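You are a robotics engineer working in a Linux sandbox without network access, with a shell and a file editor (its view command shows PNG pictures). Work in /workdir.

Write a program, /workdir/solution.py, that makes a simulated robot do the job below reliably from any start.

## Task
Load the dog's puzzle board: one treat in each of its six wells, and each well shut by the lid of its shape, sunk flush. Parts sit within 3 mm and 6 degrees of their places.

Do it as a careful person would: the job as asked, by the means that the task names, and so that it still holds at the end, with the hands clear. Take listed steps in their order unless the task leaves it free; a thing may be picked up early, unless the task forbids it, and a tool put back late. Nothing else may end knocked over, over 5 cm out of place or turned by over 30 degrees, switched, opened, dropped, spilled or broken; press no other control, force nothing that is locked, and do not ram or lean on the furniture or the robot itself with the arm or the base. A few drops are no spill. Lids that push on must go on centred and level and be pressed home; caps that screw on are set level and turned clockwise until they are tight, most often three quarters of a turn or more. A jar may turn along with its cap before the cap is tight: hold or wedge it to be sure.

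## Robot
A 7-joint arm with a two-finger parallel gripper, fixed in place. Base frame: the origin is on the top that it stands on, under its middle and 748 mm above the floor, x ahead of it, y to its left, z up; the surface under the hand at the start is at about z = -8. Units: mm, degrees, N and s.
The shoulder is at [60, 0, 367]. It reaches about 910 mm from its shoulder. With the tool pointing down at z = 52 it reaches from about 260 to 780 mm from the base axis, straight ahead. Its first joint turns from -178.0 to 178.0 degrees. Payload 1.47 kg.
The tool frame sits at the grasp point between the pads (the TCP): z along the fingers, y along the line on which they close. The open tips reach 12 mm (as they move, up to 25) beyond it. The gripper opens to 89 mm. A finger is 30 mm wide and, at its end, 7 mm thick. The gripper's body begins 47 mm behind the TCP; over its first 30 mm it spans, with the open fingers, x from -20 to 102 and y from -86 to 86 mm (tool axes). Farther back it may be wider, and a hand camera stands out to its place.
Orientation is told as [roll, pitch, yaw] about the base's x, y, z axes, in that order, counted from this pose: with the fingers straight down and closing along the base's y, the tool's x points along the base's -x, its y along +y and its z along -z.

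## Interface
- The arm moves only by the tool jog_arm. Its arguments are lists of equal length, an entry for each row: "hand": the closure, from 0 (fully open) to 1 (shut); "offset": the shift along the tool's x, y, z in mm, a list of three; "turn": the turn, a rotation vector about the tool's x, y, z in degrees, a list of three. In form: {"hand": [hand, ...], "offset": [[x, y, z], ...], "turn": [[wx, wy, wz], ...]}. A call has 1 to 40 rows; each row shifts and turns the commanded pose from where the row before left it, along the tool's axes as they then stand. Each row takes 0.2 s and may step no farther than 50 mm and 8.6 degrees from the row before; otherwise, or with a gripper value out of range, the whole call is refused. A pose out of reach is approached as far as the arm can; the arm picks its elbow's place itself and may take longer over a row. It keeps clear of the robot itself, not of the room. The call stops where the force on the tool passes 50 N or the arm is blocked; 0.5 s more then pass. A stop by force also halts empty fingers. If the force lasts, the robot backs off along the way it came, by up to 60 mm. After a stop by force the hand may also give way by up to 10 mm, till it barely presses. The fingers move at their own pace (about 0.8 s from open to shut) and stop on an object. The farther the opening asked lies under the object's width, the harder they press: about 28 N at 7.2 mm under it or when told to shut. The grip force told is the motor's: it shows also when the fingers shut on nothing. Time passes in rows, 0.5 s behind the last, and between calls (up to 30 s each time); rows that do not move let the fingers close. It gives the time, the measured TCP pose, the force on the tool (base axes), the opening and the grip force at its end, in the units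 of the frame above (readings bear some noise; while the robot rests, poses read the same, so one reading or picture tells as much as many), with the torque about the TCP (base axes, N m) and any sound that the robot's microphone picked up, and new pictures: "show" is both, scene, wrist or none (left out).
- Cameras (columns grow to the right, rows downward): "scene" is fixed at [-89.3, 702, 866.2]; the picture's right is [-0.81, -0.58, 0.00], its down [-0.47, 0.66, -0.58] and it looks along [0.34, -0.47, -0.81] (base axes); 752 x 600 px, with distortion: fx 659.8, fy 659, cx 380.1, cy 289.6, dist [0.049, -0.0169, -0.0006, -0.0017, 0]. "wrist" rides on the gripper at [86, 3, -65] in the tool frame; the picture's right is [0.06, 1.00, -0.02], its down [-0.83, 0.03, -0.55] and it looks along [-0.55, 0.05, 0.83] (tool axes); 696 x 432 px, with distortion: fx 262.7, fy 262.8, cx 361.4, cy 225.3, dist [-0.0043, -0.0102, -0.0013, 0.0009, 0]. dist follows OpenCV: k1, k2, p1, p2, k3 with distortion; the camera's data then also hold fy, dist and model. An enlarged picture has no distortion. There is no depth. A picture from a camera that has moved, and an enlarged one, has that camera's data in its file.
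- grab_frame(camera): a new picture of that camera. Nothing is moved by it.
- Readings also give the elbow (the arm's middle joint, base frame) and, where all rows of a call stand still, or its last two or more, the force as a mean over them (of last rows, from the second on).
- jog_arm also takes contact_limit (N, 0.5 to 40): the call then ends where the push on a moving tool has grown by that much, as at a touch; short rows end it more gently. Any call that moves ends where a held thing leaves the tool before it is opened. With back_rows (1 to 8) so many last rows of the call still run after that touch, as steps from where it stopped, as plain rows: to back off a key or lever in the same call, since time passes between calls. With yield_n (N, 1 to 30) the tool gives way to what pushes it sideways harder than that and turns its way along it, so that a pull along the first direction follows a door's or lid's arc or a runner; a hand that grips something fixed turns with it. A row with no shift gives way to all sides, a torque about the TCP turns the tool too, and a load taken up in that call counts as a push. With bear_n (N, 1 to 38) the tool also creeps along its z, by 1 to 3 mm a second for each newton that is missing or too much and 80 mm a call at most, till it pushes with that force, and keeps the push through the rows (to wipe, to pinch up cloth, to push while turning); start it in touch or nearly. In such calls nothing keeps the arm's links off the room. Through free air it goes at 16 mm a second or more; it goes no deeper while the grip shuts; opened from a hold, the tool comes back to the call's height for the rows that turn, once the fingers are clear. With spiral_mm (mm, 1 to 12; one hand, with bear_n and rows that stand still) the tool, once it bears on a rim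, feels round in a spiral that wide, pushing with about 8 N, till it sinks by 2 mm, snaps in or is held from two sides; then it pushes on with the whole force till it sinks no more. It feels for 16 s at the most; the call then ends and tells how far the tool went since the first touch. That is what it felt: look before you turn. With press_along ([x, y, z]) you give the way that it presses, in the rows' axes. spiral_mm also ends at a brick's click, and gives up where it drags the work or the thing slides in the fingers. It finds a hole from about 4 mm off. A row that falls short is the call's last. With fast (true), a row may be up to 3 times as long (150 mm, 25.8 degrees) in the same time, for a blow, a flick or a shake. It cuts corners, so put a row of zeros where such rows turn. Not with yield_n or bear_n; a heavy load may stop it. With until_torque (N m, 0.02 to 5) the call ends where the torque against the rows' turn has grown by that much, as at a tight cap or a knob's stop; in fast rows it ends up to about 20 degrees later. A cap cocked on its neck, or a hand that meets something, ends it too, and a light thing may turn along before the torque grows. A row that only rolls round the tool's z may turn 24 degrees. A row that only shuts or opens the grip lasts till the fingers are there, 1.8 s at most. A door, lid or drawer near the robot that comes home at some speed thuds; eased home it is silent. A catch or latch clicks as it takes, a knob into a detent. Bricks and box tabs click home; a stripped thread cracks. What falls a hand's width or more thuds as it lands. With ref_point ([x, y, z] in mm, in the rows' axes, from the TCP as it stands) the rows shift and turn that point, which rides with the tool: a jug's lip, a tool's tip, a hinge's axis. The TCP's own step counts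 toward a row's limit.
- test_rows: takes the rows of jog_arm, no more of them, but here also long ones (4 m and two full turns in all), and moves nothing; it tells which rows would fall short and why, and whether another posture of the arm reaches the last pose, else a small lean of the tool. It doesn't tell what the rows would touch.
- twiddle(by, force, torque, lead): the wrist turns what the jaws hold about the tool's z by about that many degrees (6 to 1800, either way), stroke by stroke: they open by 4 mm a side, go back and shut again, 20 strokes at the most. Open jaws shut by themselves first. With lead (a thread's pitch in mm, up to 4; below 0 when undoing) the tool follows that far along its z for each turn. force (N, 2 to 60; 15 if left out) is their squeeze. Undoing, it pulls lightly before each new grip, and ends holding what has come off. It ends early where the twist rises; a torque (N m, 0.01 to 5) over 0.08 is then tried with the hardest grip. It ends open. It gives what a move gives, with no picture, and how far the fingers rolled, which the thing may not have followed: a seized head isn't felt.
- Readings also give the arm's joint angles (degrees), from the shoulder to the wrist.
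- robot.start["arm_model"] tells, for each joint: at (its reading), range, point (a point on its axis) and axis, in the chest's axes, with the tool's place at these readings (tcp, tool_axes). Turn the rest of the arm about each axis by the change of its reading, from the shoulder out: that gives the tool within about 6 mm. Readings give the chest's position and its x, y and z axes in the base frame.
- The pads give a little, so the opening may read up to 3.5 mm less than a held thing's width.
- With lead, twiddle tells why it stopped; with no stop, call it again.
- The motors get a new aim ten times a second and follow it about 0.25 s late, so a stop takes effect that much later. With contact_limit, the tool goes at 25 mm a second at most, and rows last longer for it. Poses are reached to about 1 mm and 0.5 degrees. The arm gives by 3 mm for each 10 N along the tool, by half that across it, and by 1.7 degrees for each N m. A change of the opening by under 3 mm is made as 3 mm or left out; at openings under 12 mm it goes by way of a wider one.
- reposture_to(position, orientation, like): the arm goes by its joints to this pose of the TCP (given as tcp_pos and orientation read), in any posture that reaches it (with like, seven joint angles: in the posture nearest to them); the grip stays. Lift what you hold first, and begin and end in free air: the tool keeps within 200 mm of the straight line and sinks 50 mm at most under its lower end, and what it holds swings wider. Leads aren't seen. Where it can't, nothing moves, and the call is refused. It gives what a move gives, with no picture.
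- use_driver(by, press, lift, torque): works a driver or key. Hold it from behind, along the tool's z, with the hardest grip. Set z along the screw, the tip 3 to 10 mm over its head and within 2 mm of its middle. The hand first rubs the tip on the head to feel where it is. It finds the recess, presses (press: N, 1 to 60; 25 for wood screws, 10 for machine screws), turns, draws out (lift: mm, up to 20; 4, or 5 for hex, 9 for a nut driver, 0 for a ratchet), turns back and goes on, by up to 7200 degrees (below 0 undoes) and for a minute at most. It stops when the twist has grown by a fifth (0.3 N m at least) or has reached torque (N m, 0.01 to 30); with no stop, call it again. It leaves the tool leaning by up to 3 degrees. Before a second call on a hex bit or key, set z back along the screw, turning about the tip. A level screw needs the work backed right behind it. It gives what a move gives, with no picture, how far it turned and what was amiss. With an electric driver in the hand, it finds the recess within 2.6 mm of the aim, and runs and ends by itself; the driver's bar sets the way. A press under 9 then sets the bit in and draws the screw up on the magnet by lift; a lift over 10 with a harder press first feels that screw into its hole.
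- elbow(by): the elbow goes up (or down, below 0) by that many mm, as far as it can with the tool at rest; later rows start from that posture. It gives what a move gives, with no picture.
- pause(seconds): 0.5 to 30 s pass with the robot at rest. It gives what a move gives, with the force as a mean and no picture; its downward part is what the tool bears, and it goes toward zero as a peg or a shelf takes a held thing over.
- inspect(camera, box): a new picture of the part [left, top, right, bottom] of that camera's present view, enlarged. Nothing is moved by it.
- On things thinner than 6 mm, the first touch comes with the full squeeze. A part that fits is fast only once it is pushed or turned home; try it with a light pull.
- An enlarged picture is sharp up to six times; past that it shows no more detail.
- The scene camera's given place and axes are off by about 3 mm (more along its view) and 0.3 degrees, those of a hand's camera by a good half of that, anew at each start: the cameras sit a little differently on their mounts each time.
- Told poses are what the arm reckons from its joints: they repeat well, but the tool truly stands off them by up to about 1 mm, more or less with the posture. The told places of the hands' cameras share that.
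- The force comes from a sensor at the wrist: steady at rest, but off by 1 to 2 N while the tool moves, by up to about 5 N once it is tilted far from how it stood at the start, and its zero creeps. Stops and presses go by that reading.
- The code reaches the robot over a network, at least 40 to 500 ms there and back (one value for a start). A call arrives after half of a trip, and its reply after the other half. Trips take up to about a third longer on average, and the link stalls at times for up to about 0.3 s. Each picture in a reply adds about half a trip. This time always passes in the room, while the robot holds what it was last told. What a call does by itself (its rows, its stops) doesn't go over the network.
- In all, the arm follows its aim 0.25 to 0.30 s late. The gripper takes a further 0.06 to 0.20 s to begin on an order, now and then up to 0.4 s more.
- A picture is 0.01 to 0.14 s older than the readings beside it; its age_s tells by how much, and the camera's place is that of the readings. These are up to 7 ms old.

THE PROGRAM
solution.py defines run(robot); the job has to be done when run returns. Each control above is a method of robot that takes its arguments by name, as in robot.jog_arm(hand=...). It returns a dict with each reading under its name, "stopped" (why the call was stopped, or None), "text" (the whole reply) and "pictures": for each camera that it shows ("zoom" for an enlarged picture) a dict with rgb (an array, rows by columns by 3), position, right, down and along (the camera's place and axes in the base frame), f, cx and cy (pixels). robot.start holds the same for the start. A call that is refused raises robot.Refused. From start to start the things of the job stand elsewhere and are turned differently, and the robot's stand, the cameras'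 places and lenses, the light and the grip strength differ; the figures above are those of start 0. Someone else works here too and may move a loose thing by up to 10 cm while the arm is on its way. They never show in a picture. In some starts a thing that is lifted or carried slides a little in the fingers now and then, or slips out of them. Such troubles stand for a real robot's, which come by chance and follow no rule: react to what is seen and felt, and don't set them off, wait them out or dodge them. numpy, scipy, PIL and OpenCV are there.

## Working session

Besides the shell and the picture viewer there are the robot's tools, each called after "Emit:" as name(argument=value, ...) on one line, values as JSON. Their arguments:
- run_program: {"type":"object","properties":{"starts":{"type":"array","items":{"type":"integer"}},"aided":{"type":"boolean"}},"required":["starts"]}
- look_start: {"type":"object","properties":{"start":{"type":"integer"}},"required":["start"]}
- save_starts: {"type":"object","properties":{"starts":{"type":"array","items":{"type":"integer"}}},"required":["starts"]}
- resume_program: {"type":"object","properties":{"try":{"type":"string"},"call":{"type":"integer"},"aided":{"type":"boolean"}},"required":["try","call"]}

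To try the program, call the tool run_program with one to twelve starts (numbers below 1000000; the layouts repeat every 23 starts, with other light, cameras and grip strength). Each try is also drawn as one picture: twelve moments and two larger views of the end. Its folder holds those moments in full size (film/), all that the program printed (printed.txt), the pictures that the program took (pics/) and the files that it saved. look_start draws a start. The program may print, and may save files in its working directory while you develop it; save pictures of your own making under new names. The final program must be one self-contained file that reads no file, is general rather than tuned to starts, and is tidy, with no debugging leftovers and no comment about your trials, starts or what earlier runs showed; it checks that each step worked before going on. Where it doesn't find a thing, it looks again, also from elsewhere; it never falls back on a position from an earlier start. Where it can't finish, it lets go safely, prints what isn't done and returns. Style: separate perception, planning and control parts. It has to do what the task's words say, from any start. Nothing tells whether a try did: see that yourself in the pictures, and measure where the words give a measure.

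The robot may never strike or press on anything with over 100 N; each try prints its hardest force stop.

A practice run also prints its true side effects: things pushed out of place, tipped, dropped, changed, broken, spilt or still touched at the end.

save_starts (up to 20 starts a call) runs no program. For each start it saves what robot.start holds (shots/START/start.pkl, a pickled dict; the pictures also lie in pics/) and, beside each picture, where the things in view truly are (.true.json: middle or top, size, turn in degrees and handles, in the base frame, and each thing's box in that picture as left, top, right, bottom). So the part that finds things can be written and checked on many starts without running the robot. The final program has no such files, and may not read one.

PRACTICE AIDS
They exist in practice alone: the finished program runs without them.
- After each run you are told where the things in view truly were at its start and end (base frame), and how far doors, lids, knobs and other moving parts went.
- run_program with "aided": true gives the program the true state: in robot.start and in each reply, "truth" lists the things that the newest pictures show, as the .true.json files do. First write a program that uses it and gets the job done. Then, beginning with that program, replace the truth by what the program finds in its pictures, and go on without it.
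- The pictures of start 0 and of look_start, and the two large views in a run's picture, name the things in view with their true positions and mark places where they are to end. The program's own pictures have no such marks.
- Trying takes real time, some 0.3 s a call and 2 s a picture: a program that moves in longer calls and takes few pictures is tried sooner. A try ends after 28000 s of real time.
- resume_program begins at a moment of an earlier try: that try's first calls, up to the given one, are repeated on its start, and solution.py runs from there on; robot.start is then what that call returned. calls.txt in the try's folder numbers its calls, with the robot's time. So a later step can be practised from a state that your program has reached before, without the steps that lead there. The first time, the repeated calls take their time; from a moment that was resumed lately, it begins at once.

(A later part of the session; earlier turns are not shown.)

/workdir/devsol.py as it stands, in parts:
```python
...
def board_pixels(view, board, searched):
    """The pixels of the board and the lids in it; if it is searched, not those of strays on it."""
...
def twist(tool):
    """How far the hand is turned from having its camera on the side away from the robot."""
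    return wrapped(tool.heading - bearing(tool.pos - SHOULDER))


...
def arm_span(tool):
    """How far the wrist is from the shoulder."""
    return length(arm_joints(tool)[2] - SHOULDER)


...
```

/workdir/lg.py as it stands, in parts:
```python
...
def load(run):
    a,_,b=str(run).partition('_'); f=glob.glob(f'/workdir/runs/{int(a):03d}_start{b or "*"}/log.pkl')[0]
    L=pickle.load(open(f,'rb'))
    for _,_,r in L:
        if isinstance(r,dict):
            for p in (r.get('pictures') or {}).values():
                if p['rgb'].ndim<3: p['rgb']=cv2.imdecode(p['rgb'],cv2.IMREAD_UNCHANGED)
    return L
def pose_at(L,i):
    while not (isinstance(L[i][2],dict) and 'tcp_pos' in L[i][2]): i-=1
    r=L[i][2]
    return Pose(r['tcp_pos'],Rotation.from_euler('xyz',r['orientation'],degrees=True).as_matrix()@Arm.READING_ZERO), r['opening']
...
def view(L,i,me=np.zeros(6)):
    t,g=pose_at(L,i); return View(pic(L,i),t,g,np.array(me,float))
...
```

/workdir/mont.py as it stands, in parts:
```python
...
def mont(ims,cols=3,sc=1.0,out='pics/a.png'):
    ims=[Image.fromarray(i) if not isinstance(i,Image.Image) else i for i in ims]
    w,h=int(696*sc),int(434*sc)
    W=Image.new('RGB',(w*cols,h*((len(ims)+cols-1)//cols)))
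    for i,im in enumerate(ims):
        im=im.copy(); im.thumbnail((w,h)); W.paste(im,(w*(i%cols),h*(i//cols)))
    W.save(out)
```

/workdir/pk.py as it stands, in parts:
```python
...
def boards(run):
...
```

Emit:
run_program(starts=[46,49,51,53,55,57], aided=true)

```text
start 46: the program ran to its end; ended at 897 s after 411 calls; force stops 0; side effects: none; picture: runs/022_start46/film.png
truly, at the start (base frame, mm): dog puzzle board middle [300.0, 190.0, 9.0], turned -41.0 degrees; dog treat middle [126.0, 451.0, 3.0], turned -170.0 degrees; round lid middle [595.0, 203.0, 7.0], turned -41.0 degrees; dog treat middle [83.0, 445.0, 3.0], turned 28.0 degrees; triangular lid middle [657.0, -92.0, 7.0], turned -7.0 degrees; dog treat middle [18.0, 463.0, 3.0], turned -138.0 degrees; square lid middle [580.0, 399.0, 7.0], turned 170.0 degrees; dog treat middle [101.0, 373.0, 3.0], turned 159.0 degrees; oval lid middle [551.0, 31.0, 7.0], turned 35.0 degrees; dog treat middle [56.0, 390.0, 3.0], turned -77.0 degrees; hexagonal lid middle [752.0, 126.0, 7.0], turned 151.0 degrees; dog treat middle [15.0, 417.0, 3.0], turned 126.0 degrees; pentagonal lid middle [718.0, 238.0, 7.0], turned 110.0 degrees; treat tray middle [65.0, 428.0, -3.0], turned 162.0 degrees
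truly, at the end (base frame, mm): dog puzzle board middle [300.0, 190.0, 9.0], turned -41.0 degrees; round lid middle [204.0, 214.0, 35.0], turned -64.0 degrees; triangular lid middle [262.0, 159.0, 35.0], turned 79.0 degrees; square lid middle [339.0, 98.0, 35.0], turned 139.0 degrees; oval lid middle [262.0, 281.0, 35.0], turned 139.0 degrees; hexagonal lid middle [330.0, 223.0, 35.0], turned 139.0 degrees; pentagonal lid middle [394.0, 166.0, 35.0], turned 103.0 degrees
Setback: the fingers are empty.
Setback: the arm did not get where it was sent.
Setback: the fingers are empty.
Setback: the fingers are empty.
Setback: the fingers are empty.
Setback: the fingers are empty.
Setback: the fingers are empty.
Setback: the fingers are empty.
Done: each of the six wells holds a treat and is shut by its lid.
cpu 66s

start 49: the program ran to its end; ended at 693 s after 397 calls; force stops 0; side effects: none; picture: runs/022_start49/film.png
truly, at the start (base frame, mm): dog puzzle board middle [399.0, 25.0, 9.0], turned -111.0 degrees; dog treat middle [218.0, -245.0, 3.0], turned -3.0 degrees; round lid middle [571.0, 392.0, 7.0], turned -104.0 degrees; dog treat middle [202.0, -302.0, 3.0], turned 19.0 degrees; triangular lid middle [301.0, 343.0, 7.0], turned 17.0 degrees; dog treat middle [170.0, -321.0, 3.0], turned 20.0 degrees; square lid middle [776.0, 246.0, 7.0], turned -95.0 degrees; dog treat middle [260.0, -243.0, 3.0], turned -70.0 degrees; oval lid middle [647.0, 164.0, 7.0], turned 161.0 degrees; dog treat middle [244.0, -285.0, 3.0], turned 75.0 degrees; hexagonal lid middle [463.0, 210.0, 7.0], turned -84.0 degrees; dog treat middle [202.0, -353.0, 3.0], turned -33.0 degrees; pentagonal lid middle [280.0, 257.0, 7.0], turned -106.0 degrees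; treat tray middle [222.0, -293.0, -3.0], turned -122.0 degrees
truly, at the end (base frame, mm): dog puzzle board middle [399.0, 25.0, 9.0], turned -111.0 degrees; round lid middle [390.0, 129.0, 36.0], turned -113.0 degrees; triangular lid middle [355.0, 53.0, 36.0], turned 9.0 degrees; square lid middle [323.0, -44.0, 36.0], turned -21.0 degrees; oval lid middle [476.0, 94.0, 36.0], turned -112.0 degrees; hexagonal lid middle [443.0, 9.0, 36.0], turned -112.0 degrees; pentagonal lid middle [409.0, -80.0, 36.0], turned 177.0 degrees
Setback: the fingers are empty.
Setback: the fingers are empty.
Setback: the fingers are empty.
Setback: the fingers are empty.
Setback: the fingers are empty.
Setback: the fingers are empty.
Setback: the fingers are empty.
Done: each of the six wells holds a treat and is shut by its lid.
cpu 64s

start 51: the program ran to its end; ended at 669 s after 393 calls; force stops 0; side effects: none; picture: runs/022_start51/film.png
truly, at the start (base frame, mm): dog puzzle board middle [506.0, -159.0, 10.0], turned -26.0 degrees; dog treat middle [356.0, -411.0, 4.0], turned 111.0 degrees; round lid middle [412.0, 278.0, 8.0], turned -97.0 degrees; dog treat middle [358.0, -450.0, 4.0], turned 165.0 degrees; triangular lid middle [317.0, 39.0, 8.0], turned 48.0 degrees; dog treat middle [348.0, -526.0, 4.0], turned -38.0 degrees; square lid middle [426.0, 130.0, 8.0], turned 23.0 degrees; dog treat middle [410.0, -394.0, 4.0], turned 72.0 degrees; oval lid middle [522.0, 147.0, 8.0], turned 87.0 degrees; dog treat middle [406.0, -456.0, 4.0], turned -78.0 degrees; hexagonal lid middle [270.0, 232.0, 8.0], turned 169.0 degrees; dog treat middle [413.0, -507.0, 4.0], turned -125.0 degrees; pentagonal lid middle [275.0, 312.0, 8.0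], turned -144.0 degrees; treat tray middle [379.0, -466.0, -1.0], turned -96.0 degrees
truly, at the end (base frame, mm): dog puzzle board middle [506.0, -159.0, 10.0], turned -26.0 degrees; round lid middle [406.0, -162.0, 36.0], turned 149.0 degrees; triangular lid middle [492.0, -191.0, 36.0], turned -26.0 degrees; square lid middle [568.0, -238.0, 36.0], turned -25.0 degrees; oval lid middle [445.0, -80.0, 36.0], turned -26.0 degrees; hexagonal lid middle [526.0, -119.0, 36.0], turned 95.0 degrees; pentagonal lid middle [603.0, -159.0, 36.0], turned 119.0 degrees; treat tray middle [379.0, -466.0, -1.0], turned -96.0 degrees
Setback: the fingers are empty.
Setback: the fingers are empty.
Setback: the fingers are empty.
Setback: the fingers are empty.
Setback: the fingers are empty.
Setback: the fingers are empty.
Setback: the fingers are empty.
Done: each of the six wells holds a treat and is shut by its lid.
cpu 54s

start 53: the program ran to its end; ended at 2104 s after 957 calls; force stops 0; side effects: none; picture: runs/022_start53/film.png
truly, at the start (base frame, mm): dog puzzle board middle [501.0, 44.0, 18.0], turned 156.0 degrees; dog treat middle [306.0, -87.0, 12.0], turned -125.0 degrees; round lid middle [882.0, 123.0, 16.0], turned -112.0 degrees; dog treat middle [242.0, -144.0, 12.0], turned 99.0 degrees; triangular lid middle [551.0, 281.0, 16.0], turned -156.0 degrees; dog treat middle [194.0, -174.0, 12.0], turned -79.0 degrees; square lid middle [734.0, -10.0, 16.0], turned 164.0 degrees; dog treat middle [328.0, -167.0, 12.0], turned -166.0 degrees; oval lid middle [796.0, 270.0, 16.0], turned -2.0 degrees; dog treat middle [285.0, -164.0, 12.0], turned 53.0 degrees; hexagonal lid middle [653.0, 155.0, 16.0], turned 169.0 degrees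; dog treat middle [241.0, -204.0, 12.0], turned 107.0 degrees; pentagonal lid middle [688.0, 260.0, 16.0], turned -160.0 degrees; treat tray middle [259.0, -154.0, 5.0], turned -149.0 degrees
truly, at the end (base frame, mm): dog puzzle board middle [501.0, 44.0, 18.0], turned 156.0 degrees; round lid middle [341.0, -335.0, 16.0], turned 138.0 degrees; triangular lid middle [517.0, 77.0, 45.0], turned 156.0 degrees; square lid middle [436.0, 125.0, 45.0], turned 156.0 degrees; dog treat middle [571.0, -42.0, 14.0], turned -60.0 degrees; oval lid middle [601.0, 46.0, 50.0], turned -13.0 degrees; hexagonal lid middle [482.0, 1.0, 45.0], turned 156.0 degrees; pentagonal lid middle [399.0, 37.0, 45.0], turned -132.0 degrees; treat tray middle [260.0, -154.0, 5.0], turned -149.0 degrees
Setback: the fingers are empty.
Setback: the fingers are empty.
Setback: the fingers are empty.
Setback: the fingers are empty.
Setback: the fingers are empty.
Setback: the arm did not get where it was sent.
Not done: the round well lacks its lid.
Not done: the oval well lacks its lid.
Not done: the last look over the board.
cpu 247s

start 55: the program ran to its end; ended at 1056 s after 463 calls; force stops 0; side effects: none; picture: runs/022_start55/film.png
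truly, at the start (base frame, mm): dog puzzle board middle [464.0, -67.0, 11.0], turned -56.0 degrees; dog treat middle [184.0, -240.0, 4.0], turned -24.0 degrees; round lid middle [593.0, 236.0, 9.0], turned 81.0 degrees; dog treat middle [197.0, -275.0, 4.0], turned -179.0 degrees; triangular lid middle [398.0, 312.0, 9.0], turned 166.0 degrees; dog treat middle [154.0, -299.0, 4.0], turned 88.0 degrees; square lid middle [671.0, 133.0, 9.0], turned 23.0 degrees; dog treat middle [236.0, -240.0, 4.0], turned -9.0 degrees; oval lid middle [708.0, -39.0, 9.0], turned -163.0 degrees; dog treat middle [241.0, -299.0, 4.0], turned 58.0 degrees; hexagonal lid middle [596.0, 80.0, 9.0], turned 29.0 degrees; dog treat middle [205.0, -328.0, 4.0], turned -118.0 degrees; pentagonal lid middle [758.0, 195.0, 9.0], turned 147.0 degrees; treat tray middle [200.0, -287.0, -2.0], turned -114.0 degrees
truly, at the end (base frame, mm): dog puzzle board middle [464.0, -67.0, 11.0], turned -56.0 degrees; round lid middle [373.0, -15.0, 38.0], turned -148.0 degrees; triangular lid middle [417.0, -90.0, 38.0], turned 64.0 degrees; square lid middle [479.0, -172.0, 38.0], turned -56.0 degrees; oval lid middle [451.0, 36.0, 38.0], turned 125.0 degrees; hexagonal lid middle [503.0, -41.0, 38.0], turned -55.0 degrees; pentagonal lid middle [558.0, -120.0, 38.0], turned -128.0 degrees; treat tray middle [197.0, -287.0, -2.0], turned -113.0 degrees
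Setback: the fingers are empty.
Setback: the fingers are empty.
Setback: the arm did not get where it was sent.
Setback: the fingers are empty.
Setback: the thing no longer lies as it was seen.
Setback: the fingers are empty.
Setback: the fingers are empty.
Setback: the fingers are empty.
Setback: the fingers are empty.
Done: each of the six wells holds a treat and is shut by its lid.
cpu 105s

start 57: the program ran to its end; ended at 1360 s after 724 calls; force stops 0; side effects: none; picture: runs/022_start57/film.png
truly, at the start (base frame, mm): dog puzzle board middle [362.0, 123.0, 18.0], turned 144.0 degrees; dog treat middle [315.0, -114.0, 12.0], turned 120.0 degrees; round lid middle [685.0, 366.0, 16.0], turned -120.0 degrees; dog treat middle [247.0, -180.0, 12.0], turned -5.0 degrees; triangular lid middle [722.0, 180.0, 16.0], turned -56.0 degrees; dog treat middle [224.0, -212.0, 12.0], turned 73.0 degrees; square lid middle [763.0, 294.0, 16.0], turned 67.0 degrees; dog treat middle [345.0, -144.0, 12.0], turned 173.0 degrees; oval lid middle [490.0, 245.0, 16.0], turned -119.0 degrees; dog treat middle [299.0, -182.0, 12.0], turned 39.0 degrees; hexagonal lid middle [542.0, 368.0, 16.0], turned 41.0 degrees; dog treat middle [263.0, -240.0, 12.0], turned 46.0 degrees; pentagonal lid middle [510.0, 505.0, 16.0], turned 1.0 degrees
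truly, at the end (base frame, mm): dog puzzle board middle [362.0, 123.0, 18.0], turned 144.0 degrees; round lid middle [467.0, 107.0, 46.0], turned -4.0 degrees; triangular lid middle [525.0, 203.0, 16.0], turned -72.0 degrees; square lid middle [313.0, 218.0, 46.0], turned -126.0 degrees; oval lid middle [412.0, 30.0, 46.0], turned 145.0 degrees; hexagonal lid middle [335.0, 85.0, 46.0], turned 24.0 degrees; dog treat middle [389.0, 163.0, 15.0], turned 119.0 degrees; pentagonal lid middle [260.0, 141.0, 46.0], turned -72.0 degrees; treat tray middle [285.0, -180.0, 5.0], turned -132.0 degrees
Setback: the fingers are empty.
Setback: the thing no longer lies as it was seen.
Setback: the fingers are empty.
Setback: the arm did not get where it was sent.
Setback: the thing is out of sight.
Setback: the hand finds no way to take the thing.
Setback: the fingers are empty.
Setback: the hand finds no way to take the thing.
Setback: the thing no longer lies as it was seen.
Setback: the hand finds no way to take the thing.
Setback: the hand finds no way to take the thing.
Setback: the hand finds no way to take the thing.
Setback: the thing no longer lies as it was seen.
Setback: the hand finds no way to take the thing.
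Setback: the hand finds no way to take the thing.
Setback: the hand finds no way to take the thing.
Setback: the fingers are empty.
Setback: the fingers met something on their way down.
Setback: the fingers are empty.
Not done: the triangular well lacks its lid.
Not done: the last look over the board.
cpu 135s
```

```bash
cd /workdir && grep -h 'STOPPED\|TEXT\|loose' runs/022_*/notes.txt | cut -c1-150 | sort | uniq | head -20; echo; grep -v 'pocket\|spot_board\|map\|sight\|elbow\|line up\|lowered\|flush\|find_board' runs/022_start53/notes.txt | grep -A14 'DROPPED oval' | cut -c1-170 | head -40;  echo; python3 brief.py 22 57 | cut -c1-160 | head -50
```

```text
[112 t=208] TEXT text=["out of reach, approached as far as the arm can: row 2 (row 2: the arm would meet the robot's body; short by 23.0 mm and 0.0 de
[129 t=284] TEXT text=['out of reach, approached as far as the arm can: row 8 (row 8: joint 1 at its end (1 is at the shoulder); short by 7.0 mm and 6
[145 t=318] TEXT text=["out of reach, approached as far as the arm can: row 2 (row 2: the arm would meet the robot's body; short by 8.0 mm and 0.0 deg
[215 t=399] TEXT text=['out of reach, approached as far as the arm can: row 8 (row 8: joint 1 at its end (1 is at the shoulder); short by 4.0 mm and 5
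[382 t=710] STOPPED why=stopped in row 1: the held thing left the tool; the commanded pose is now the measured one
[383 t=711] STOPPED why=stopped in row 1: the held thing left the tool; the commanded pose is now the measured one
[58 t=133] TEXT text=['out of reach, approached as far as the arm can: row 4 (row 4: joint 1, 2 at its end (1 is at the shoulder); short by 6.0 mm and
[59 t=134] TEXT text=['out of reach, approached as far as the arm can: row 1 (row 1: joint 1, 2 at its end (1 is at the shoulder); short by 13.0 mm an
[60 t=136] TEXT text=['out of reach, approached as far as the arm can: row 2 (row 2: joint 1 at its end (1 is at the shoulder); short by 25.0 mm and 4
[672 t=1262] STOPPED why=stopped in row 1: the held thing left the tool; the commanded pose is now the measured one

[321 t=591] DROPPED oval local=[-90. -43.  13.] tilt=9
[322 t=592] hold excess=-10.02
Setback: the fingers are empty.
[331 t=603] recognise round [881.45 123.12  -0.27] h=5.3 tilt=0.0 ERR [-0.55  0.12  0.24] -2.7 truetilt 0 agreement=1.00 misfit=0.05 next=2.33
[333 t=607] pin round [881.26 123.21  -0.41] h=5.4 tilt=1.1 ERR [-0.49  0.02  0.09] -2.6 truetilt 0 agreement=1.00
[347 t=638] recognise round [579.95 294.51  -0.61] h=4.0 tilt=0.0 ERR [-0.05 -0.5  -0.1 ] 6.0 truetilt 0 agreement=1.00 misfit=0.04 next=2.33
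[349 t=644] pin round [580.19 294.09  -0.45] h=3.1 tilt=0.1 ERR [ 0.2  -0.88  0.06] 5.1 truetilt 0 agreement=1.00
[355 t=657] held round [574.56  72.8   77.46] h=-68.6 tilt=0.8 ERR [-0.26 -0.07 -0.03] 5.4 truetilt 1 agreement=0.99 change=[-0.31  0.75  0.4  -0.45  0.21 -0.38]
Setback: the arm did not get where it was sent.
[369 t=682] recognise round [ 461.57 -215.76   -0.75] h=-0.8 tilt=0.0 ERR [-0.43  0.23 -0.25] 1.2 truetilt 0 agreement=1.00 misfit=0.05 next=2.33
[371 t=690] pin round [ 461.34 -216.     -0.72] h=-0.8 tilt=0.3 ERR [-0.63  0.09 -0.21] 1.2 truetilt 0 agreement=0.96
[383 t=716] recognise round [ 400.63 -290.67   -0.7 ] h=-1.6 tilt=0.0 ERR [ 0.63  0.33 -0.19] -2.6 truetilt 0 agreement=1.00 misfit=0.05 next=2.33
[385 t=724] pin round [ 400.26 -291.05   -0.84] h=-1.4 tilt=0.2 ERR [ 0.29 -0.   -0.33] -2.4 truetilt 0 agreement=0.99
[397 t=751] recognise round [ 309.26 -335.81   -0.95] h=-2.6 tilt=0.0 ERR [ 0.26  0.19 -0.45] -5.6 truetilt 0 agreement=1.00 misfit=0.05 next=2.33
[399 t=759] pin round [ 308.68 -335.92   -0.54] h=-2.7 tilt=0.2 ERR [-0.32  0.16 -0.03] -5.7 truetilt 0 agreement=0.96

== runs/022_start57/notes.txt
[83 t=154] DROPPED dog treat local=[-19. 145. -29.] tilt=90
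[84 t=155] hold excess=-10.32
Setback: the fingers are empty.
[132 t=244] recognise dog treat [294.25 -4.8 0.36] h=6.7 tilt=0.0 ERR [ 0.25 0.2 -0.42] 7.7 truetilt 90 agreement=0.75 misfit=0.52 next=0
[134 t=251] pin dog treat [293.36 -5.39 1.92] h=5.4 tilt=6.0 ERR [0.11 0.02 1.09] 6.4 truetilt 90 agreement=0.74
[137 t=257] hold excess=4.28
[138 t=258] hold excess=4.28
[138 t=258] hold excess=4.28
[139 t=262] hold excess=4.28
[147 t=278] recognise dog treat [ 413.32 -243.84 0.32] h=0.3 tilt=0.0 ERR [ 0.32 0.16 -0.46] -23.7 truetilt 90 agreement=0.77 misfit=0.50 next=0
[149 t=283] pin dog treat [ 413.33 -244.94 2.13] h=0.8 tilt=0.0 ERR [ 0.33 -0.94 1.34] -23.2 truetilt 90 agreement=0.56
[152 t=289] hold excess=-2.72
[153 t=290] hold excess=-2.72
[154 t=294] hold excess=-2.72
[154 t=294] hold excess=-2.72
[155 t=294] held dog treat [381.4 9.92 84.89] h=30.4 tilt=0.6 ERR [3.4 1.83 5.11] 4.4 truetilt 90 agreement=1.00 change=[ 3.41 0. -3.66 0.11 0.27 -0.32]
[157 t=295] hold excess=-2.72
[169 t=314] pin oval [490.66 244.64 0.08] h=61.5 tilt=0.0 ERR [ 52.65 -61.37 0.81] -0.5 truetilt 0 agreement=0.00
Setback: the thing no longer lies as it was seen.
[204 t=379] DROPPED triangular local=[-112. -192. -14.] tilt=114
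[205 t=381] hold excess=-9.91
Setback: the fingers are empty.
[215 t=399] TEXT text=['out of reach, approached as far as the arm can: row 8 (row 8: joint 1 at its end (1 is at the shoulder); short by 4.0 mm and 5.0 degrees
Setback: the arm did not get where it was sent.
[263 t=484] lowered err=[-0.66 -0.53 1.72] force=8.00 lean=9.68
[264 t=485] lowered err=[-0.76 -0.33 0.62] force=10.00 lean=9.68
[280 t=516] held square [291.94 188.43 92.3 ] h=-125.4 tilt=0.4 ERR [0.01 0.33 0.03] 0.6 truetilt 0 agreement=0.79 change=[ 0.24 -0.1 0.28 0.16 -0.06 0.09]
[293 t=535] recognise triangular [574.54 216.79 -25.2 ] h=-11.3 tilt=0.0 ERR [ 10.63 13.29 -32.46] 59.7 truetilt 114 agreement=0.43 misfit=1.56 next=2.49
Setback: the thing is out of sight.
[301 t=548] recognise triangular [573.43 217.33 -22.81] h=108.7 tilt=0.0 ERR [ 9.51 13.82 -30.08] 59.7 truetilt 114 agreement=0.43 misfit=1.54 next=2.48
[301 t=548] recognise triangular [581.33 218.76 -11.62] h=-23.4 tilt=51.0 ERR [ 3.2 10.56 -21.02] 47.6 truetilt 114 agreement=0.94 misfit=0.16 next=1.14
Setback: the hand finds no way to take the thing.
[377 t=695] recognise triangular [574.51 213.53 -17.03] h=108.8 tilt=0.1 ERR [ 10.58 10.02 -24.3 ] 59.8 truetilt 114 agreement=0.47 misfit=1.30 next=0
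[377 t=695] recognise triangular [581.12 216.48 -9.54] h=-14.8 tilt=46.4 ERR [ 3.61 10.62 -19.55] 56.2 truetilt 114 agreement=0.85 misfit=0.31 next=0
[379 t=701] pin triangular [581.71 222.02 -5.56] h=-34.1 tilt=59.9 ERR [ 2.18 11.04 -15.34] 36.9 truetilt 114 agreement=0.76
[382 t=710] STOPPED why=stopped in row 1: the held thing left the tool; the commanded pose is now the measured one
[382 t=710] hold excess=-9.91
Setback: the fingers are empty.
[383 t=711] STOPPED why=stopped in row 1: the held thing left the tool; the commanded pose is now the measured one
[400 t=745] recognise triangular [588.22 223.3 -0.66] h=88.6 tilt=0.0 ERR [12.34 -9.09 -7.93] -59.4 truetilt 114 agreement=0.44 misfit=1.36 next=0
[400 t=745] recognise triangular [601.95 222.8 23.84] h=124.6 tilt=114.7 ERR [ 7.78 -9.16 -12.02] -23.4 truetilt 114 agreement=1.00 misfit=0.05 next=0
Setback: the hand finds no way to take the thing.
[425 t=790] recognise triangular [589.28 221.7 -21.74] h=-31.4 tilt=0.0 ERR [ 13.39 -10.69 -29.01] -59.4 truetilt 114 agreement=0.42 misfit=1.56 next=0
[425 t=790] recognise triangular [597.67 223.21 -11.37] h=88.6 tilt=53.9 ERR [ 6.11 -8.42 -20.94] -59.4 truetilt 114 agreement=0.93 misfit=0.19 next=0
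[428 t=803] pin triangular [600.91 223.36 8.01] h=88.4 tilt=67.9 ERR [ 6.18 -8.1 -4.4 ] -59.6 truetilt 114 agreement=0.12
Setback: the thing no longer lies as it was seen.
[453 t=847] recognise triangular [589.39 222.11 -22.26] h=88.6 tilt=0.0 ERR [ 13.49 -10.28 -29.53] -59.4 truetilt 114 agreement=0.43 misfit=1.57 next=0
[453 t=847] recognise triangular [601.59 223.53 24.4 ] h=124.7 tilt=114.8 ERR [ 7.42 -8.4 -11.49] -23.3 truetilt 114 agreement=0.97 misfit=0.11 next=0
Setback: the hand finds no way to take the thing.
```

```bash
cd /workdir && cat > v7.py <<'E'
from pk import *
import glob
for f in sorted(glob.glob('runs/022_*/notes.txt')):
    run='22_'+f.split('start')[1].split('/')[0]
    idx=[int(re.match(r'\[(\d+)',s).group(1)) for s in open(f) if 'out of reach' in s]
    if run=='22_53': idx.append(357)
    if not idx: continue
    L=load(run); print(run); done=set()
    for j in idx:
        for i in range(j-4,j+2):
            n,kw,r=L[i]
            if 'joint angles' in r and i not in done:
                done.add(i); p,_=pose_at(L,i); print('*' if i in idx else ' ',i,n,len(kw.get('hand',[])),p.pos.round(),'tw',round(twist(p)),'lean',round(180-p.tilt),'span',round(arm_span(p)),np.int32(r['joint angles']),r['stopped'] or '')
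E
python3 v7.py; sed -n '/^\[321 /,/^\[331 /p' runs/022_start53/notes.txt | grep -v pocket | cut -c1-150;  sed -n '/^\[355 /,/^\[360 /p' runs/022_start53/notes.txt | cut -c1-150
cat > v5.py <<'E'
from pk import *
ims=[]
for run,idx in (('22_53',(325,356,366)),('22_57',(290,293,379))):
    L=load(run); bs=boards(run)
    for i in idx:
        while not L[i][2].get('pictures'): i-=1
        B,me=[b for b in bs if b[0]<=i+1][-1][3:]
        v=view(L,i,me); T=L[i][2]['truth']
        for w in B.wells: w.shut=any(b[1]=='closed' and w.shape.name in b[2] for b in bs if b[0]<i)
        im=np.uint8(v.rgb)
        if L[i][0]=='grab_frame': im[board_pixels(v,B,True)]//=2
        ims.append(im)
mont(ims,3,0.8)
E
python3 v5.py
```

```text
22_46
  54 jog_arm 26 [ 69. 402. 120.] tw 67 lean 24 span 300 [ 175  -58 -107  143  -64   34  -38] 
  55 elbow 0 [ 68. 402. 120.] tw 67 lean 24 span 300 [ 175  -58 -107  143  -64   34  -38] 
* 58 jog_arm 8 [ 48. 409. 101.] tw 51 lean 14 span 301 [ 175 -115  -92  141 -106   94   -8] 
* 59 jog_arm 1 [ 47. 408. 113.] tw 52 lean 14 span 298 [ 175 -115  -90  142 -105   95   -8] 
* 60 jog_arm 11 [ 50. 409. 123.] tw 50 lean 15 span 296 [ 175 -108  -90  142 -100   89   -4] 
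  61 reposture_to 0 [ 50. 408. 123.] tw 0 lean 15 span 273 [ 60  11  23 151 -38   4  29] 
22_53
  109 jog_arm 1 [ 248. -143.   52.] tw 46 lean 12 span 209 [-161  -15  138  165   18   13  -49] 
  110 jog_arm 14 [ 246. -144.   36.] tw 46 lean 12 span 212 [-156  -24  141  162   49   14  -72] 
  111 jog_arm 1 [ 246. -144.   36.] tw 46 lean 12 span 212 [-156  -24  141  162   49   13  -72] 
* 112 jog_arm 2 [ 245. -144.   62.] tw 46 lean 12 span 204 [-140  -19  122  165   37   18  -63] 
  113 jog_arm 12 [416.  89. 113.] tw 46 lean 0 span 290 [-112  -13  130  149   26   24  -65] 
  353 jog_arm 2 [580. 294.  81.] tw 3 lean 0 span 522 [ 18  44  12  95 -13  40   4] 
  354 jog_arm 12 [575.  74. 111.] tw -47 lean 0 span 446 [ 11  29  -3 116   3  34  45] 
* 357 jog_arm 2 [610.  49. 101.] tw -45 lean 1 span 474 [  8  34  -3 109   4  35  42] 
  358 jog_arm 1 [606.  49. 112.] tw -45 lean 1 span 469 [  8  32  -4 110   4  36  42] 
22_55
  125 jog_arm 18 [ 208. -220.  108.] tw -83 lean 35 span 214 [-120  -37  104  165   15   24  104] 
  126 elbow 0 [ 208. -220.  108.] tw -83 lean 35 span 213 [-132  -14   99  163  -41   30  143] 
* 129 jog_arm 19 [ 255. -321.   97.] tw -38 lean 23 span 241 [-176  -24  117  155  -55   -7   99] 
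  130 jog_arm 1 [ 255. -320.  125.] tw -38 lean 23 span 234 [-167  -14  108  156  -56    1   96] 
  142 jog_arm 1 [ 180. -239.   46.] tw -50 lean 0 span 206 [-175  -28  130  158   83   21  -10] 
  143 jog_arm 15 [ 179. -239.   29.] tw -50 lean 0 span 212 [-160  -47  120  156   96   39  -14] 
  144 jog_arm 1 [ 179. -239.   29.] tw -50 lean 0 span 211 [-160  -47  120  156   96   39  -14] 
* 145 jog_arm 2 [ 179. -239.   70.] tw -50 lean 0 span 197 [-150  -40  107  160   83   38   -6] 
  146 jog_arm 11 [ 453. -154.  100.] tw -71 lean 0 span 348 [-131  -46  112  133   64   47   27] 
22_57
  211 jog_arm 15 [654. 327. 131.] tw 32 lean 24 span 524 [ 172  -53 -140   93  -32   25  -18] 
  212 elbow 0 [654. 326. 131.] tw 32 lean 24 span 524 [ 172  -53 -140   93  -32   25  -18] 
* 215 jog_arm 15 [665. 348. 110.] tw 73 lean 8 span 612 [175 -92 -89  57 -86  83 -50] 
  216 jog_arm 1 [665. 348. 125.] tw 73 lean 8 span 612 [175 -90 -89  57 -85  84 -50] 
[321 t=591] DROPPED oval local=[-90. -43.  13.] tilt=9
[322 t=592] hold excess=-10.02
Setback: the fingers are empty.
[325 t=596] spot_board [499.54  45.25  37.3 ] h=156.00 k=0.9825 score=1.83
[326 t=596] find_board [501.32  44.11  37.3 ] h=155.65 k=0.9815 agreement=0.92 wells=
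[326 t=596] map L[(598,46),(878,127)] T[]
[328 t=600] map L[(878,127)] T[]
[330 t=603] map L[(881,123)] T[]
[331 t=603] recognise round [881.45 123.12  -0.27] h=5.3 tilt=0.0 ERR [-0.55  0.12  0.24] -2.7 truetilt 0 agreement=1.00 misfit=0.05 next=2.33
[355 t=657] held round [574.56  72.8   77.46] h=-68.6 tilt=0.8 ERR [-0.26 -0.07 -0.03] 5.4 truetilt 1 agreement=0.99 change=[-0.31  0.75  0.4  -0.45  
[356 t=657] sight_well agreement=0.86 change=[-0.64  0.35  0.08]
[356 t=657] pocket well=round contrast=0.33 covered=True
Setback: the arm did not get where it was sent.
[365 t=678] spot_board [501.32  44.28  37.3 ] h=156.00 k=0.9825 score=1.85
[366 t=678] find_board [501.68  43.59  37.3 ] h=155.67 k=0.9808 agreement=0.92 wells=
[366 t=678] map L[(461,-210),(598,45)] T[]
[366 t=678] pocket well=round contrast=0.33 covered=True
[366 t=678] pocket well=oval contrast=0.73
[366 t=678] pocket well=triangular contrast=0.33 covered=True
[366 t=678] pocket well=hexagonal contrast=0.33 covered=True
[366 t=678] pocket well=square contrast=0.33 covered=True
[366 t=678] pocket well=pentagonal contrast=0.33 covered=True
[368 t=682] map L[(461,-215),(598,45)] T[]
[369 t=682] recognise round [ 461.57 -215.76   -0.75] h=-0.8 tilt=0.0 ERR [-0.43  0.23 -0.25] 1.2 truetilt 0 agreement=1.00 misfit=0.05 next=2.33
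[371 t=690] pin round [ 461.34 -216.     -0.72] h=-0.8 tilt=0.3 ERR [-0.63  0.09 -0.21] 1.2 truetilt 0 agreement=0.96
[382 t=716] map L[(401,-291),(598,45)] T[]
[383 t=716] recognise round [ 400.63 -290.67   -0.7 ] h=-1.6 tilt=0.0 ERR [ 0.63  0.33 -0.19] -2.6 truetilt 0 agreement=1.00 misfit=0.05 next=2.33
[385 t=724] pin round [ 400.26 -291.05   -0.84] h=-1.4 tilt=0.2 ERR [ 0.29 -0.   -0.33] -2.4 truetilt 0 agreement=0.99
[396 t=751] map L[(309,-336),(598,45)] T[]
[397 t=751] recognise round [ 309.26 -335.81   -0.95] h=-2.6 tilt=0.0 ERR [ 0.26  0.19 -0.45] -5.6 truetilt 0 agreement=1.00 misfit=0.05 next=2.33
[399 t=759] pin round [ 308.68 -335.92   -0.54] h=-2.7 tilt=0.2 ERR [-0.32  0.16 -0.03] -5.7 truetilt 0 agreement=0.96
[410 t=785] map L[(219,-381),(598,45)] T[]
[411 t=785] recognise round [ 219.24 -381.29   -1.07] h=-5.7 tilt=0.0 ERR [-0.76 -1.29 -0.56] 5.3 truetilt 0 agreement=1.00 misfit=0.08 next=2.32
[413 t=793] pin round [ 219.52 -380.99   -0.75] h=-6.2 tilt=0.2 ERR [-0.47 -0.94 -0.25] 4.8 truetilt 0 agreement=0.97
[424 t=818] map L[(292,-321),(598,45)] T[]
[425 t=818] recognise round [ 292.55 -322.06   -1.38] h=-4.0 tilt=0.0 ERR [-0.45 -1.06 -0.88] -6.0 truetilt 0 agreement=1.00 misfit=0.05 next=2.32
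[427 t=826] pin round [ 292.82 -321.5    -0.43] h=-3.4 tilt=0.1 ERR [-0.19 -0.46  0.07] -5.4 truetilt 0 agreement=0.95
[438 t=852] map L[(370,-259),(598,45)] T[]
[439 t=852] recognise round [ 370.84 -259.35   -0.8 ] h=-1.1 tilt=0.0 ERR [-0.16 -0.35 -0.29] -2.1 truetilt 0 agreement=1.00 misfit=0.05 next=2.33
[441 t=860] pin round [ 370.53 -259.63   -0.68] h=-0.8 tilt=0.2 ERR [-0.42 -0.58 -0.17] -1.8 truetilt 0 agreement=0.96
[452 t=885] map L[(460,-305),(598,45)] T[]
[453 t=885] recognise round [ 459.75 -305.08   -0.73] h=1.1 tilt=0.0 ERR [-0.26 -1.07 -0.22] -1.9 truetilt 0 agreement=1.00 misfit=0.07 next=2.33
[455 t=892] pin round [ 459.85 -304.8    -0.58] h=1.2 tilt=0.1 ERR [-0.16 -0.79 -0.07] -1.8 truetilt 0 agreement=0.97
[466 t=918] map L[(371,-260),(598,45)] T[]
[467 t=918] recognise round [ 370.57 -260.44   -0.99] h=-1.2 tilt=0.0 ERR [ 0.57 -0.44 -0.48] -2.2 truetilt 0 agreement=1.00 misfit=0.05 next=2.33
[469 t=926] pin round [ 370.14 -260.84   -0.69] h=-0.9 tilt=0.1 ERR [ 0.16 -0.81 -0.18] -1.9 truetilt 0 agreement=0.94
[480 t=951] map L[(416,-351),(598,45)] T[]
[481 t=951] recognise round [ 415.13 -350.84   -0.62] h=-5.6 tilt=0.0 ERR [-0.87 -0.84 -0.11] -1.6 truetilt 0 agreement=1.00 misfit=0.05 next=2.33
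[483 t=957] pin round [ 415.19 -350.72   -0.76] h=-5.8 tilt=0.0 ERR [-0.81 -0.71 -0.25] -1.8 truetilt 0 agreement=0.93
[494 t=985] map L[(339,-290),(598,45)] T[]
[495 t=985] recognise round [ 339.02 -290.43   -0.67] h=3.8 tilt=0.0 ERR [ 0.02 -0.43 -0.16] -6.2 truetilt 0 agreement=1.00 misfit=0.05 next=2.33
[497 t=993] pin round [ 338.58 -290.71   -0.61] h=4.0 tilt=0.1 ERR [-0.41 -0.67 -0.1 ] -6.0 truetilt 0 agreement=0.98
[508 t=1018] map L[(414,-229),(598,45)] T[]
[509 t=1018] recognise round [ 414.72 -229.1    -0.93] h=-5.3 tilt=0.0 ERR [-0.28 -0.1  -0.42] 1.7 truetilt 0 agreement=1.00 misfit=0.08 next=2.33
[511 t=1026] pin round [ 414.24 -229.62   -0.72] h=-5.5 tilt=0.2 ERR [-0.75 -0.58 -0.21] 1.5 truetilt 0 agreement=0.98
[522 t=1053] map L[(341,-289),(598,45)] T[]
[523 t=1053] recognise round [ 340.82 -288.79   -0.93] h=4.1 tilt=0.0 ERR [-0.18  0.21 -0.42] -5.9 truetilt 0 agreement=1.00 misfit=0.05 next=2.33
[525 t=1061] pin round [ 340.4  -289.01   -0.66] h=3.7 tilt=0.2 ERR [-0.59  0.05 -0.16] -6.3 truetilt 0 agreement=0.96
[536 t=1089] elbow before=[-69.46 -93.14  24.52] after=[-27.02 -38.24   3.37] joints=[15.4, 13.3, -59.5, 151.1, -36.6, 20.4, 110.8]
[537 t=1089] map L[(266,-350),(598,45)] T[]
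[538 t=1089] recognise round [ 265.85 -349.82   -0.78] h=0.6 tilt=0.0 ERR [-0.15  0.18 -0.27] 5.6 truetilt 0 agreement=1.00 misfit=0.04 next=2.33
[540 t=1097] pin round [ 265.43 -350.01   -0.73] h=0.7 tilt=0.2 ERR [-0.54  0.03 -0.22] 5.7 truetilt 0 agreement=0.96
[551 t=1124] map L[(355,-304),(598,45)] T[]
[552 t=1124] recognise round [ 354.87 -304.37   -1.02] h=3.3 tilt=0.0 ERR [-0.13 -0.37 -0.51] -5.7 truetilt 0 agreement=1.00 misfit=0.05 next=2.33
[554 t=1132] pin round [ 354.45 -304.56   -0.63] h=3.4 tilt=0.2 ERR [-0.54 -0.5  -0.12] -5.6 truetilt 0 agreement=0.97
[565 t=1159] map L[(444,-258),(598,45)] T[]
[566 t=1159] recognise round [ 444.61 -258.81   -0.75] h=3.2 tilt=0.0 ERR [ 0.61  0.19 -0.24] -2.8 truetilt 0 agreement=1.00 misfit=0.06 next=2.32
[568 t=1167] pin round [ 444.13 -259.09   -0.51] h=4.2 tilt=0.2 ERR [ 0.12 -0.03 -0.01] -1.8 truetilt 0 agreement=0.96
[579 t=1194] map L[(504,-336),(598,45)] T[]
[580 t=1194] recognise round [ 504.84 -336.86   -0.91] h=0.3 tilt=0.0 ERR [-0.16 -0.86 -0.41] -2.7 truetilt 0 agreement=1.00 misfit=0.05 next=2.32
[582 t=1202] pin round [ 504.81 -336.33   -0.4 ] h=0.2 tilt=0.2 ERR [-0.23 -0.29  0.1 ] -2.8 truetilt 0 agreement=0.96
[593 t=1228] map L[(581,-275),(598,45)] T[]
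[594 t=1228] recognise round [ 580.53 -274.96   -0.66] h=-1.3 tilt=0.0 ERR [-0.47  0.04 -0.15] 1.7 truetilt 0 agreement=1.00 misfit=0.06 next=2.32
[596 t=1236] pin round [ 580.19 -275.38   -0.59] h=-1.1 tilt=0.3 ERR [-0.78 -0.31 -0.09] 1.9 truetilt 0 agreement=0.97
[607 t=1263] map L[(491,-231),(598,45)] T[]
[608 t=1263] recognise round [ 490.77 -231.31   -0.85] h=-1.9 tilt=0.0 ERR [-0.23 -0.31 -0.35] 1.1 truetilt 0 agreement=1.00 misfit=0.05 next=2.33
[610 t=1271] pin round [ 490.15 -231.95   -0.59] h=-1.4 tilt=0.2 ERR [-0.82 -0.9  -0.09] 1.6 truetilt 0 agreement=0.96
[621 t=1297] map L[(446,-321),(598,45)] T[]
[622 t=1297] recognise round [ 445.25 -321.34   -0.62] h=-2.0 tilt=0.0 ERR [-0.75 -0.33 -0.11] -2.0 truetilt 0 agreement=1.00 misfit=0.05 next=2.33
[624 t=1304] pin round [ 445.18 -321.13   -0.43] h=-2.1 tilt=0.2 ERR [-0.85 -0.07  0.08] -2.1 truetilt 0 agreement=0.96
[635 t=1330] map L[(370,-261),(598,45)] T[]
[636 t=1330] recognise round [ 369.84 -260.47   -0.74] h=-2.4 tilt=0.0 ERR [-0.16  0.53 -0.23] -2.4 truetilt 0 agreement=1.00 misfit=0.06 next=2.33
[638 t=1338] pin round [ 369.76 -260.61   -0.94] h=-2.4 tilt=0.1 ERR [-0.2   0.37 -0.43] -2.4 truetilt 0 agreement=0.98
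[649 t=1365] map L[(326,-351),(598,45)] T[]
[650 t=1365] recognise round [ 325.79 -350.88   -0.98] h=-4.1 tilt=0.0 ERR [ 0.79  0.12 -0.48] -6.1 truetilt 0 agreement=1.00 misfit=0.05 next=2.33
[652 t=1373] pin round [ 324.97 -351.18   -0.7 ] h=-3.3 tilt=0.3 ERR [ 0.   -0.11 -0.2 ] -5.3 truetilt 0 agreement=0.96
[663 t=1399] map L[(280,-440),(598,45)] T[]
[664 t=1399] recognise round [ 279.74 -439.81   -1.16] h=-3.8 tilt=0.0 ERR [-0.26 -0.8  -0.65] 5.2 truetilt 0 agreement=1.00 misfit=0.07 next=2.32
[666 t=1406] pin round [ 279.9  -439.69   -0.82] h=-3.0 tilt=0.1 ERR [-0.14 -0.68 -0.31] 6.0 truetilt 0 agreement=0.92
[677 t=1434] elbow before=[-92.5  -89.46  30.13] after=[-34.04 -33.3    2.99] joints=[5.7, 13.5, -59.4, 151.1, -37.4, 19.8, 112.2]
[678 t=1434] map L[(205,-380),(598,45)] T[]
[679 t=1434] recognise round [ 205.02 -380.39   -0.94] h=0.7 tilt=0.0 ERR [ 0.02 -0.39 -0.44] 1.7 truetilt 0 agreement=1.00 misfit=0.06 next=2.33
[681 t=1442] pin round [ 204.31 -380.46   -0.84] h=-0.1 tilt=0.3 ERR [-0.67 -0.39 -0.33] 0.9 truetilt 0 agreement=0.99
[692 t=1467] map L[(249,-472),(598,45)] T[]
[693 t=1467] recognise round [ 248.9  -472.36   -0.81] h=2.2 tilt=0.0 ERR [-0.11 -0.35 -0.31] 2.2 truetilt 0 agreement=1.00 misfit=0.07 next=2.33
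[695 t=1473] pin round [ 248.92 -472.25   -0.59] h=2.2 tilt=0.2 ERR [-0.07 -0.18 -0.08] 2.2 truetilt 0 agreement=0.95
[706 t=1499] map L[(189,-395),(598,45)] T[]
[707 t=1499] recognise round [ 188.41 -396.02   -1.25] h=-2.1 tilt=0.0 ERR [-0.59 -1.02 -0.74] 0.9 truetilt 0 agreement=1.00 misfit=0.05 next=2.33
[709 t=1507] pin round [ 188.95 -395.57   -0.54] h=-1.5 tilt=0.3 ERR [-0.06 -0.5  -0.03] 1.5 truetilt 0 agreement=0.99
[720 t=1533] map L[(264,-335),(598,45)] T[]
[721 t=1533] recognise round [ 263.69 -335.46   -0.79] h=0.9 tilt=0.0 ERR [-0.31 -1.46 -0.28] 4.9 truetilt 0 agreement=1.00 misfit=0.05 next=2.33
[723 t=1541] pin round [ 264.03 -334.96   -0.55] h=1.0 tilt=0.1 ERR [-0.   -0.94 -0.05] 5.0 truetilt 0 agreement=0.96
[734 t=1568] map L[(339,-275),(598,45)] T[]
[735 t=1568] recognise round [ 339.01 -274.89   -0.74] h=4.0 tilt=0.0 ERR [ 0.01  0.11 -0.23] -6.0 truetilt 0 agreement=1.00 misfit=0.04 next=2.33
[737 t=1575] pin round [ 338.46 -275.24   -0.39] h=4.5 tilt=0.2 ERR [-0.51 -0.2   0.12] -5.5 truetilt 0 agreement=0.97
[747 t=1598] map L[(293,-362),(598,45)] T[]
[748 t=1598] recognise round [ 293.56 -361.39   -0.83] h=1.6 tilt=0.0 ERR [-0.44 -0.39 -0.32] 5.6 truetilt 0 agreement=1.00 misfit=0.05 next=2.32
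[750 t=1606] pin round [ 293.39 -361.42   -0.62] h=1.7 tilt=0.2 ERR [-0.61 -0.37 -0.12] 5.7 truetilt 0 agreement=0.97
[761 t=1633] map L[(339,-276),(598,45)] T[]
[762 t=1633] recognise round [ 339.76 -275.49   -0.88] h=3.0 tilt=0.0 ERR [-0.24 -0.49 -0.37] -6.0 truetilt 0 agreement=1.00 misfit=0.05 next=2.33
[764 t=1641] pin round [ 339.24 -275.75   -0.59] h=3.2 tilt=0.2 ERR [-0.73 -0.69 -0.09] -5.8 truetilt 0 agreement=0.97
[775 t=1667] map L[(294,-365),(598,45)] T[]
[776 t=1667] recognise round [ 294.68 -365.36   -1.14] h=1.4 tilt=0.0 ERR [ 0.68 -0.36 -0.63] 5.4 truetilt 0 agreement=1.00 misfit=0.06 next=2.34
[778 t=1675] pin round [ 294.2  -365.5    -0.39] h=1.5 tilt=0.2 ERR [ 0.24 -0.45  0.12] 5.5 truetilt 0 agreement=0.98
[789 t=1702] elbow before=[-87.45 -74.42  23.89] after=[-40.57 -35.83   4.92] joints=[-4.7, 16.7, -51.4, 146.4, -32.3, 19.7, 106.4]
[790 t=1702] map L[(206,-411),(598,45)] T[]
[791 t=1702] recognise round [ 205.51 -410.09   -0.88] h=-0.6 tilt=0.0 ERR [ 0.51 -0.1  -0.38] 1.4 truetilt 0 agreement=1.00 misfit=0.06 next=2.32
[793 t=1710] pin round [ 204.92 -410.42   -1.14] h=-0.7 tilt=0.2 ERR [-0.02 -0.4  -0.64] 1.3 truetilt 0 agreement=0.98
[804 t=1736] map L[(295,-365),(598,45)] T[]
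[805 t=1736] recognise round [ 295.09 -364.53   -1.07] h=1.3 tilt=0.0 ERR [ 0.09 -0.53 -0.56] 5.3 truetilt 0 agreement=1.00 misfit=0.06 next=2.33
[807 t=1744] pin round [ 294.51 -364.79   -0.84] h=1.7 tilt=0.2 ERR [-0.44 -0.75 -0.34] 5.7 truetilt 0 agreement=0.96
[818 t=1770] map L[(340,-276),(598,45)] T[]
[819 t=1770] recognise round [ 340.47 -275.92   -0.72] h=3.2 tilt=0.0 ERR [ 0.47  0.08 -0.22] -5.8 truetilt 0 agreement=1.00 misfit=0.05 next=2.33
[821 t=1778] pin round [ 340.12 -276.17   -0.51] h=3.5 tilt=0.2 ERR [ 0.14 -0.13 -0.  ] -5.5 truetilt 0 agreement=0.97
[832 t=1804] map L[(296,-366),(598,45)] T[]
[833 t=1804] recognise round [ 295.79 -366.41   -0.75] h=1.9 tilt=0.0 ERR [-0.21 -0.41 -0.24] 5.9 truetilt 0 agreement=1.00 misfit=0.05 next=2.33
[835 t=1812] pin round [ 295.27 -366.63   -0.73] h=1.7 tilt=0.1 ERR [-0.72 -0.59 -0.22] 5.7 truetilt 0 agreement=0.95
[846 t=1837] map L[(341,-457),(598,45)] T[]
[847 t=1837] recognise round [ 340.78 -456.38   -0.77] h=0.1 tilt=0.0 ERR [-0.23 -0.37 -0.26] 5.1 truetilt 0 agreement=1.00 misfit=0.07 next=2.32
[849 t=1844] pin round [ 340.91 -456.13   -0.63] h=-0.1 tilt=0.2 ERR [-0.12 -0.07 -0.12] 4.9 truetilt 0 agreement=0.93
[860 t=1870] map L[(279,-380),(598,45)] T[]
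[861 t=1870] recognise round [ 280.14 -379.79   -0.83] h=-0.5 tilt=0.0 ERR [ 0.14  0.21 -0.32] 5.5 truetilt 0 agreement=1.00 misfit=0.06 next=2.33
[863 t=1878] pin round [ 279.67 -379.92   -0.64] h=-0.9 tilt=0.3 ERR [-0.28  0.13 -0.14] 5.1 truetilt 0 agreement=0.99
[874 t=1905] map L[(324,-290),(598,45)] T[]
[875 t=1905] recognise round [ 324.75 -289.65   -0.89] h=0.2 tilt=0.0 ERR [-0.25  0.35 -0.38] -5.8 truetilt 0 agreement=1.00 misfit=0.06 next=2.33
[877 t=1912] pin round [ 324.28 -289.89   -0.69] h=0.2 tilt=0.1 ERR [-0.71  0.15 -0.18] -5.8 truetilt 0 agreement=0.96
[888 t=1939] map L[(235,-335),(598,45)] T[]
[889 t=1939] recognise round [ 235.42 -335.13   -1.03] h=-3.1 tilt=0.0 ERR [ 0.42 -0.13 -0.52] 5.9 truetilt 0 agreement=1.00 misfit=0.05 next=2.34
[891 t=1946] pin round [ 234.83 -335.46   -0.84] h=-2.7 tilt=0.3 ERR [-0.1  -0.43 -0.33] 6.3 truetilt 0 agreement=0.98
[902 t=1973] map L[(325,-291),(598,45)] T[]
[903 t=1973] recognise round [ 325.48 -290.46   -1.  ] h=0.7 tilt=0.0 ERR [ 0.48 -0.46 -0.49] -6.3 truetilt 0 agreement=1.00 misfit=0.05 next=2.33
[905 t=1981] pin round [ 324.81 -290.89   -0.75] h=1.3 tilt=0.2 ERR [-0.14 -0.85 -0.25] -5.7 truetilt 0 agreement=0.97
[916 t=2009] elbow before=[-67.38 -83.13  20.89] after=[-33.14 -42.26   4.88] joints=[4.4, 17.1, -50.1, 145.6, -31.3, 19.9, 105.4]
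[917 t=2009] map L[(280,-380),(598,45)] T[]
[918 t=2009] recognise round [ 280.13 -380.01   -0.9 ] h=-0.3 tilt=0.0 ERR [ 0.13 -0.01 -0.39] 5.7 truetilt 0 agreement=1.00 misfit=0.06 next=2.33
[920 t=2017] pin round [ 279.59 -380.2    -0.57] h=0.1 tilt=0.2 ERR [-0.37 -0.15 -0.06] 6.1 truetilt 0 agreement=0.97
[931 t=2042] map L[(324,-472),(598,45)] T[]
[932 t=2042] recognise round [ 324.29 -471.86   -1.58] h=-0.8 tilt=0.0 ERR [-0.71 -0.86 -1.08] 5.2 truetilt 0 agreement=1.00 misfit=0.07 next=2.33
[934 t=2050] pin round [ 324.95 -471.19   -0.35] h=-0.5 tilt=0.1 ERR [-0.08 -0.17  0.15] 5.5 truetilt 0 agreement=0.94
[945 t=2075] map L[(401,-411),(598,45)] T[]
[946 t=2075] recognise round [ 400.12 -411.43   -0.61] h=-2.7 tilt=0.1 ERR [-0.89 -0.41 -0.1 ] -5.7 truetilt 0 agreement=1.00 misfit=0.06 next=2.32
[948 t=2082] pin round [ 400.15 -411.27   -0.42] h=-2.7 tilt=0.1 ERR [-0.87 -0.24  0.08] -5.7 truetilt 0 agreement=0.96
Not done: the round well lacks its lid.
Not done: the oval well lacks its lid.
Not done: the last look over the board.
cpu 247s
```

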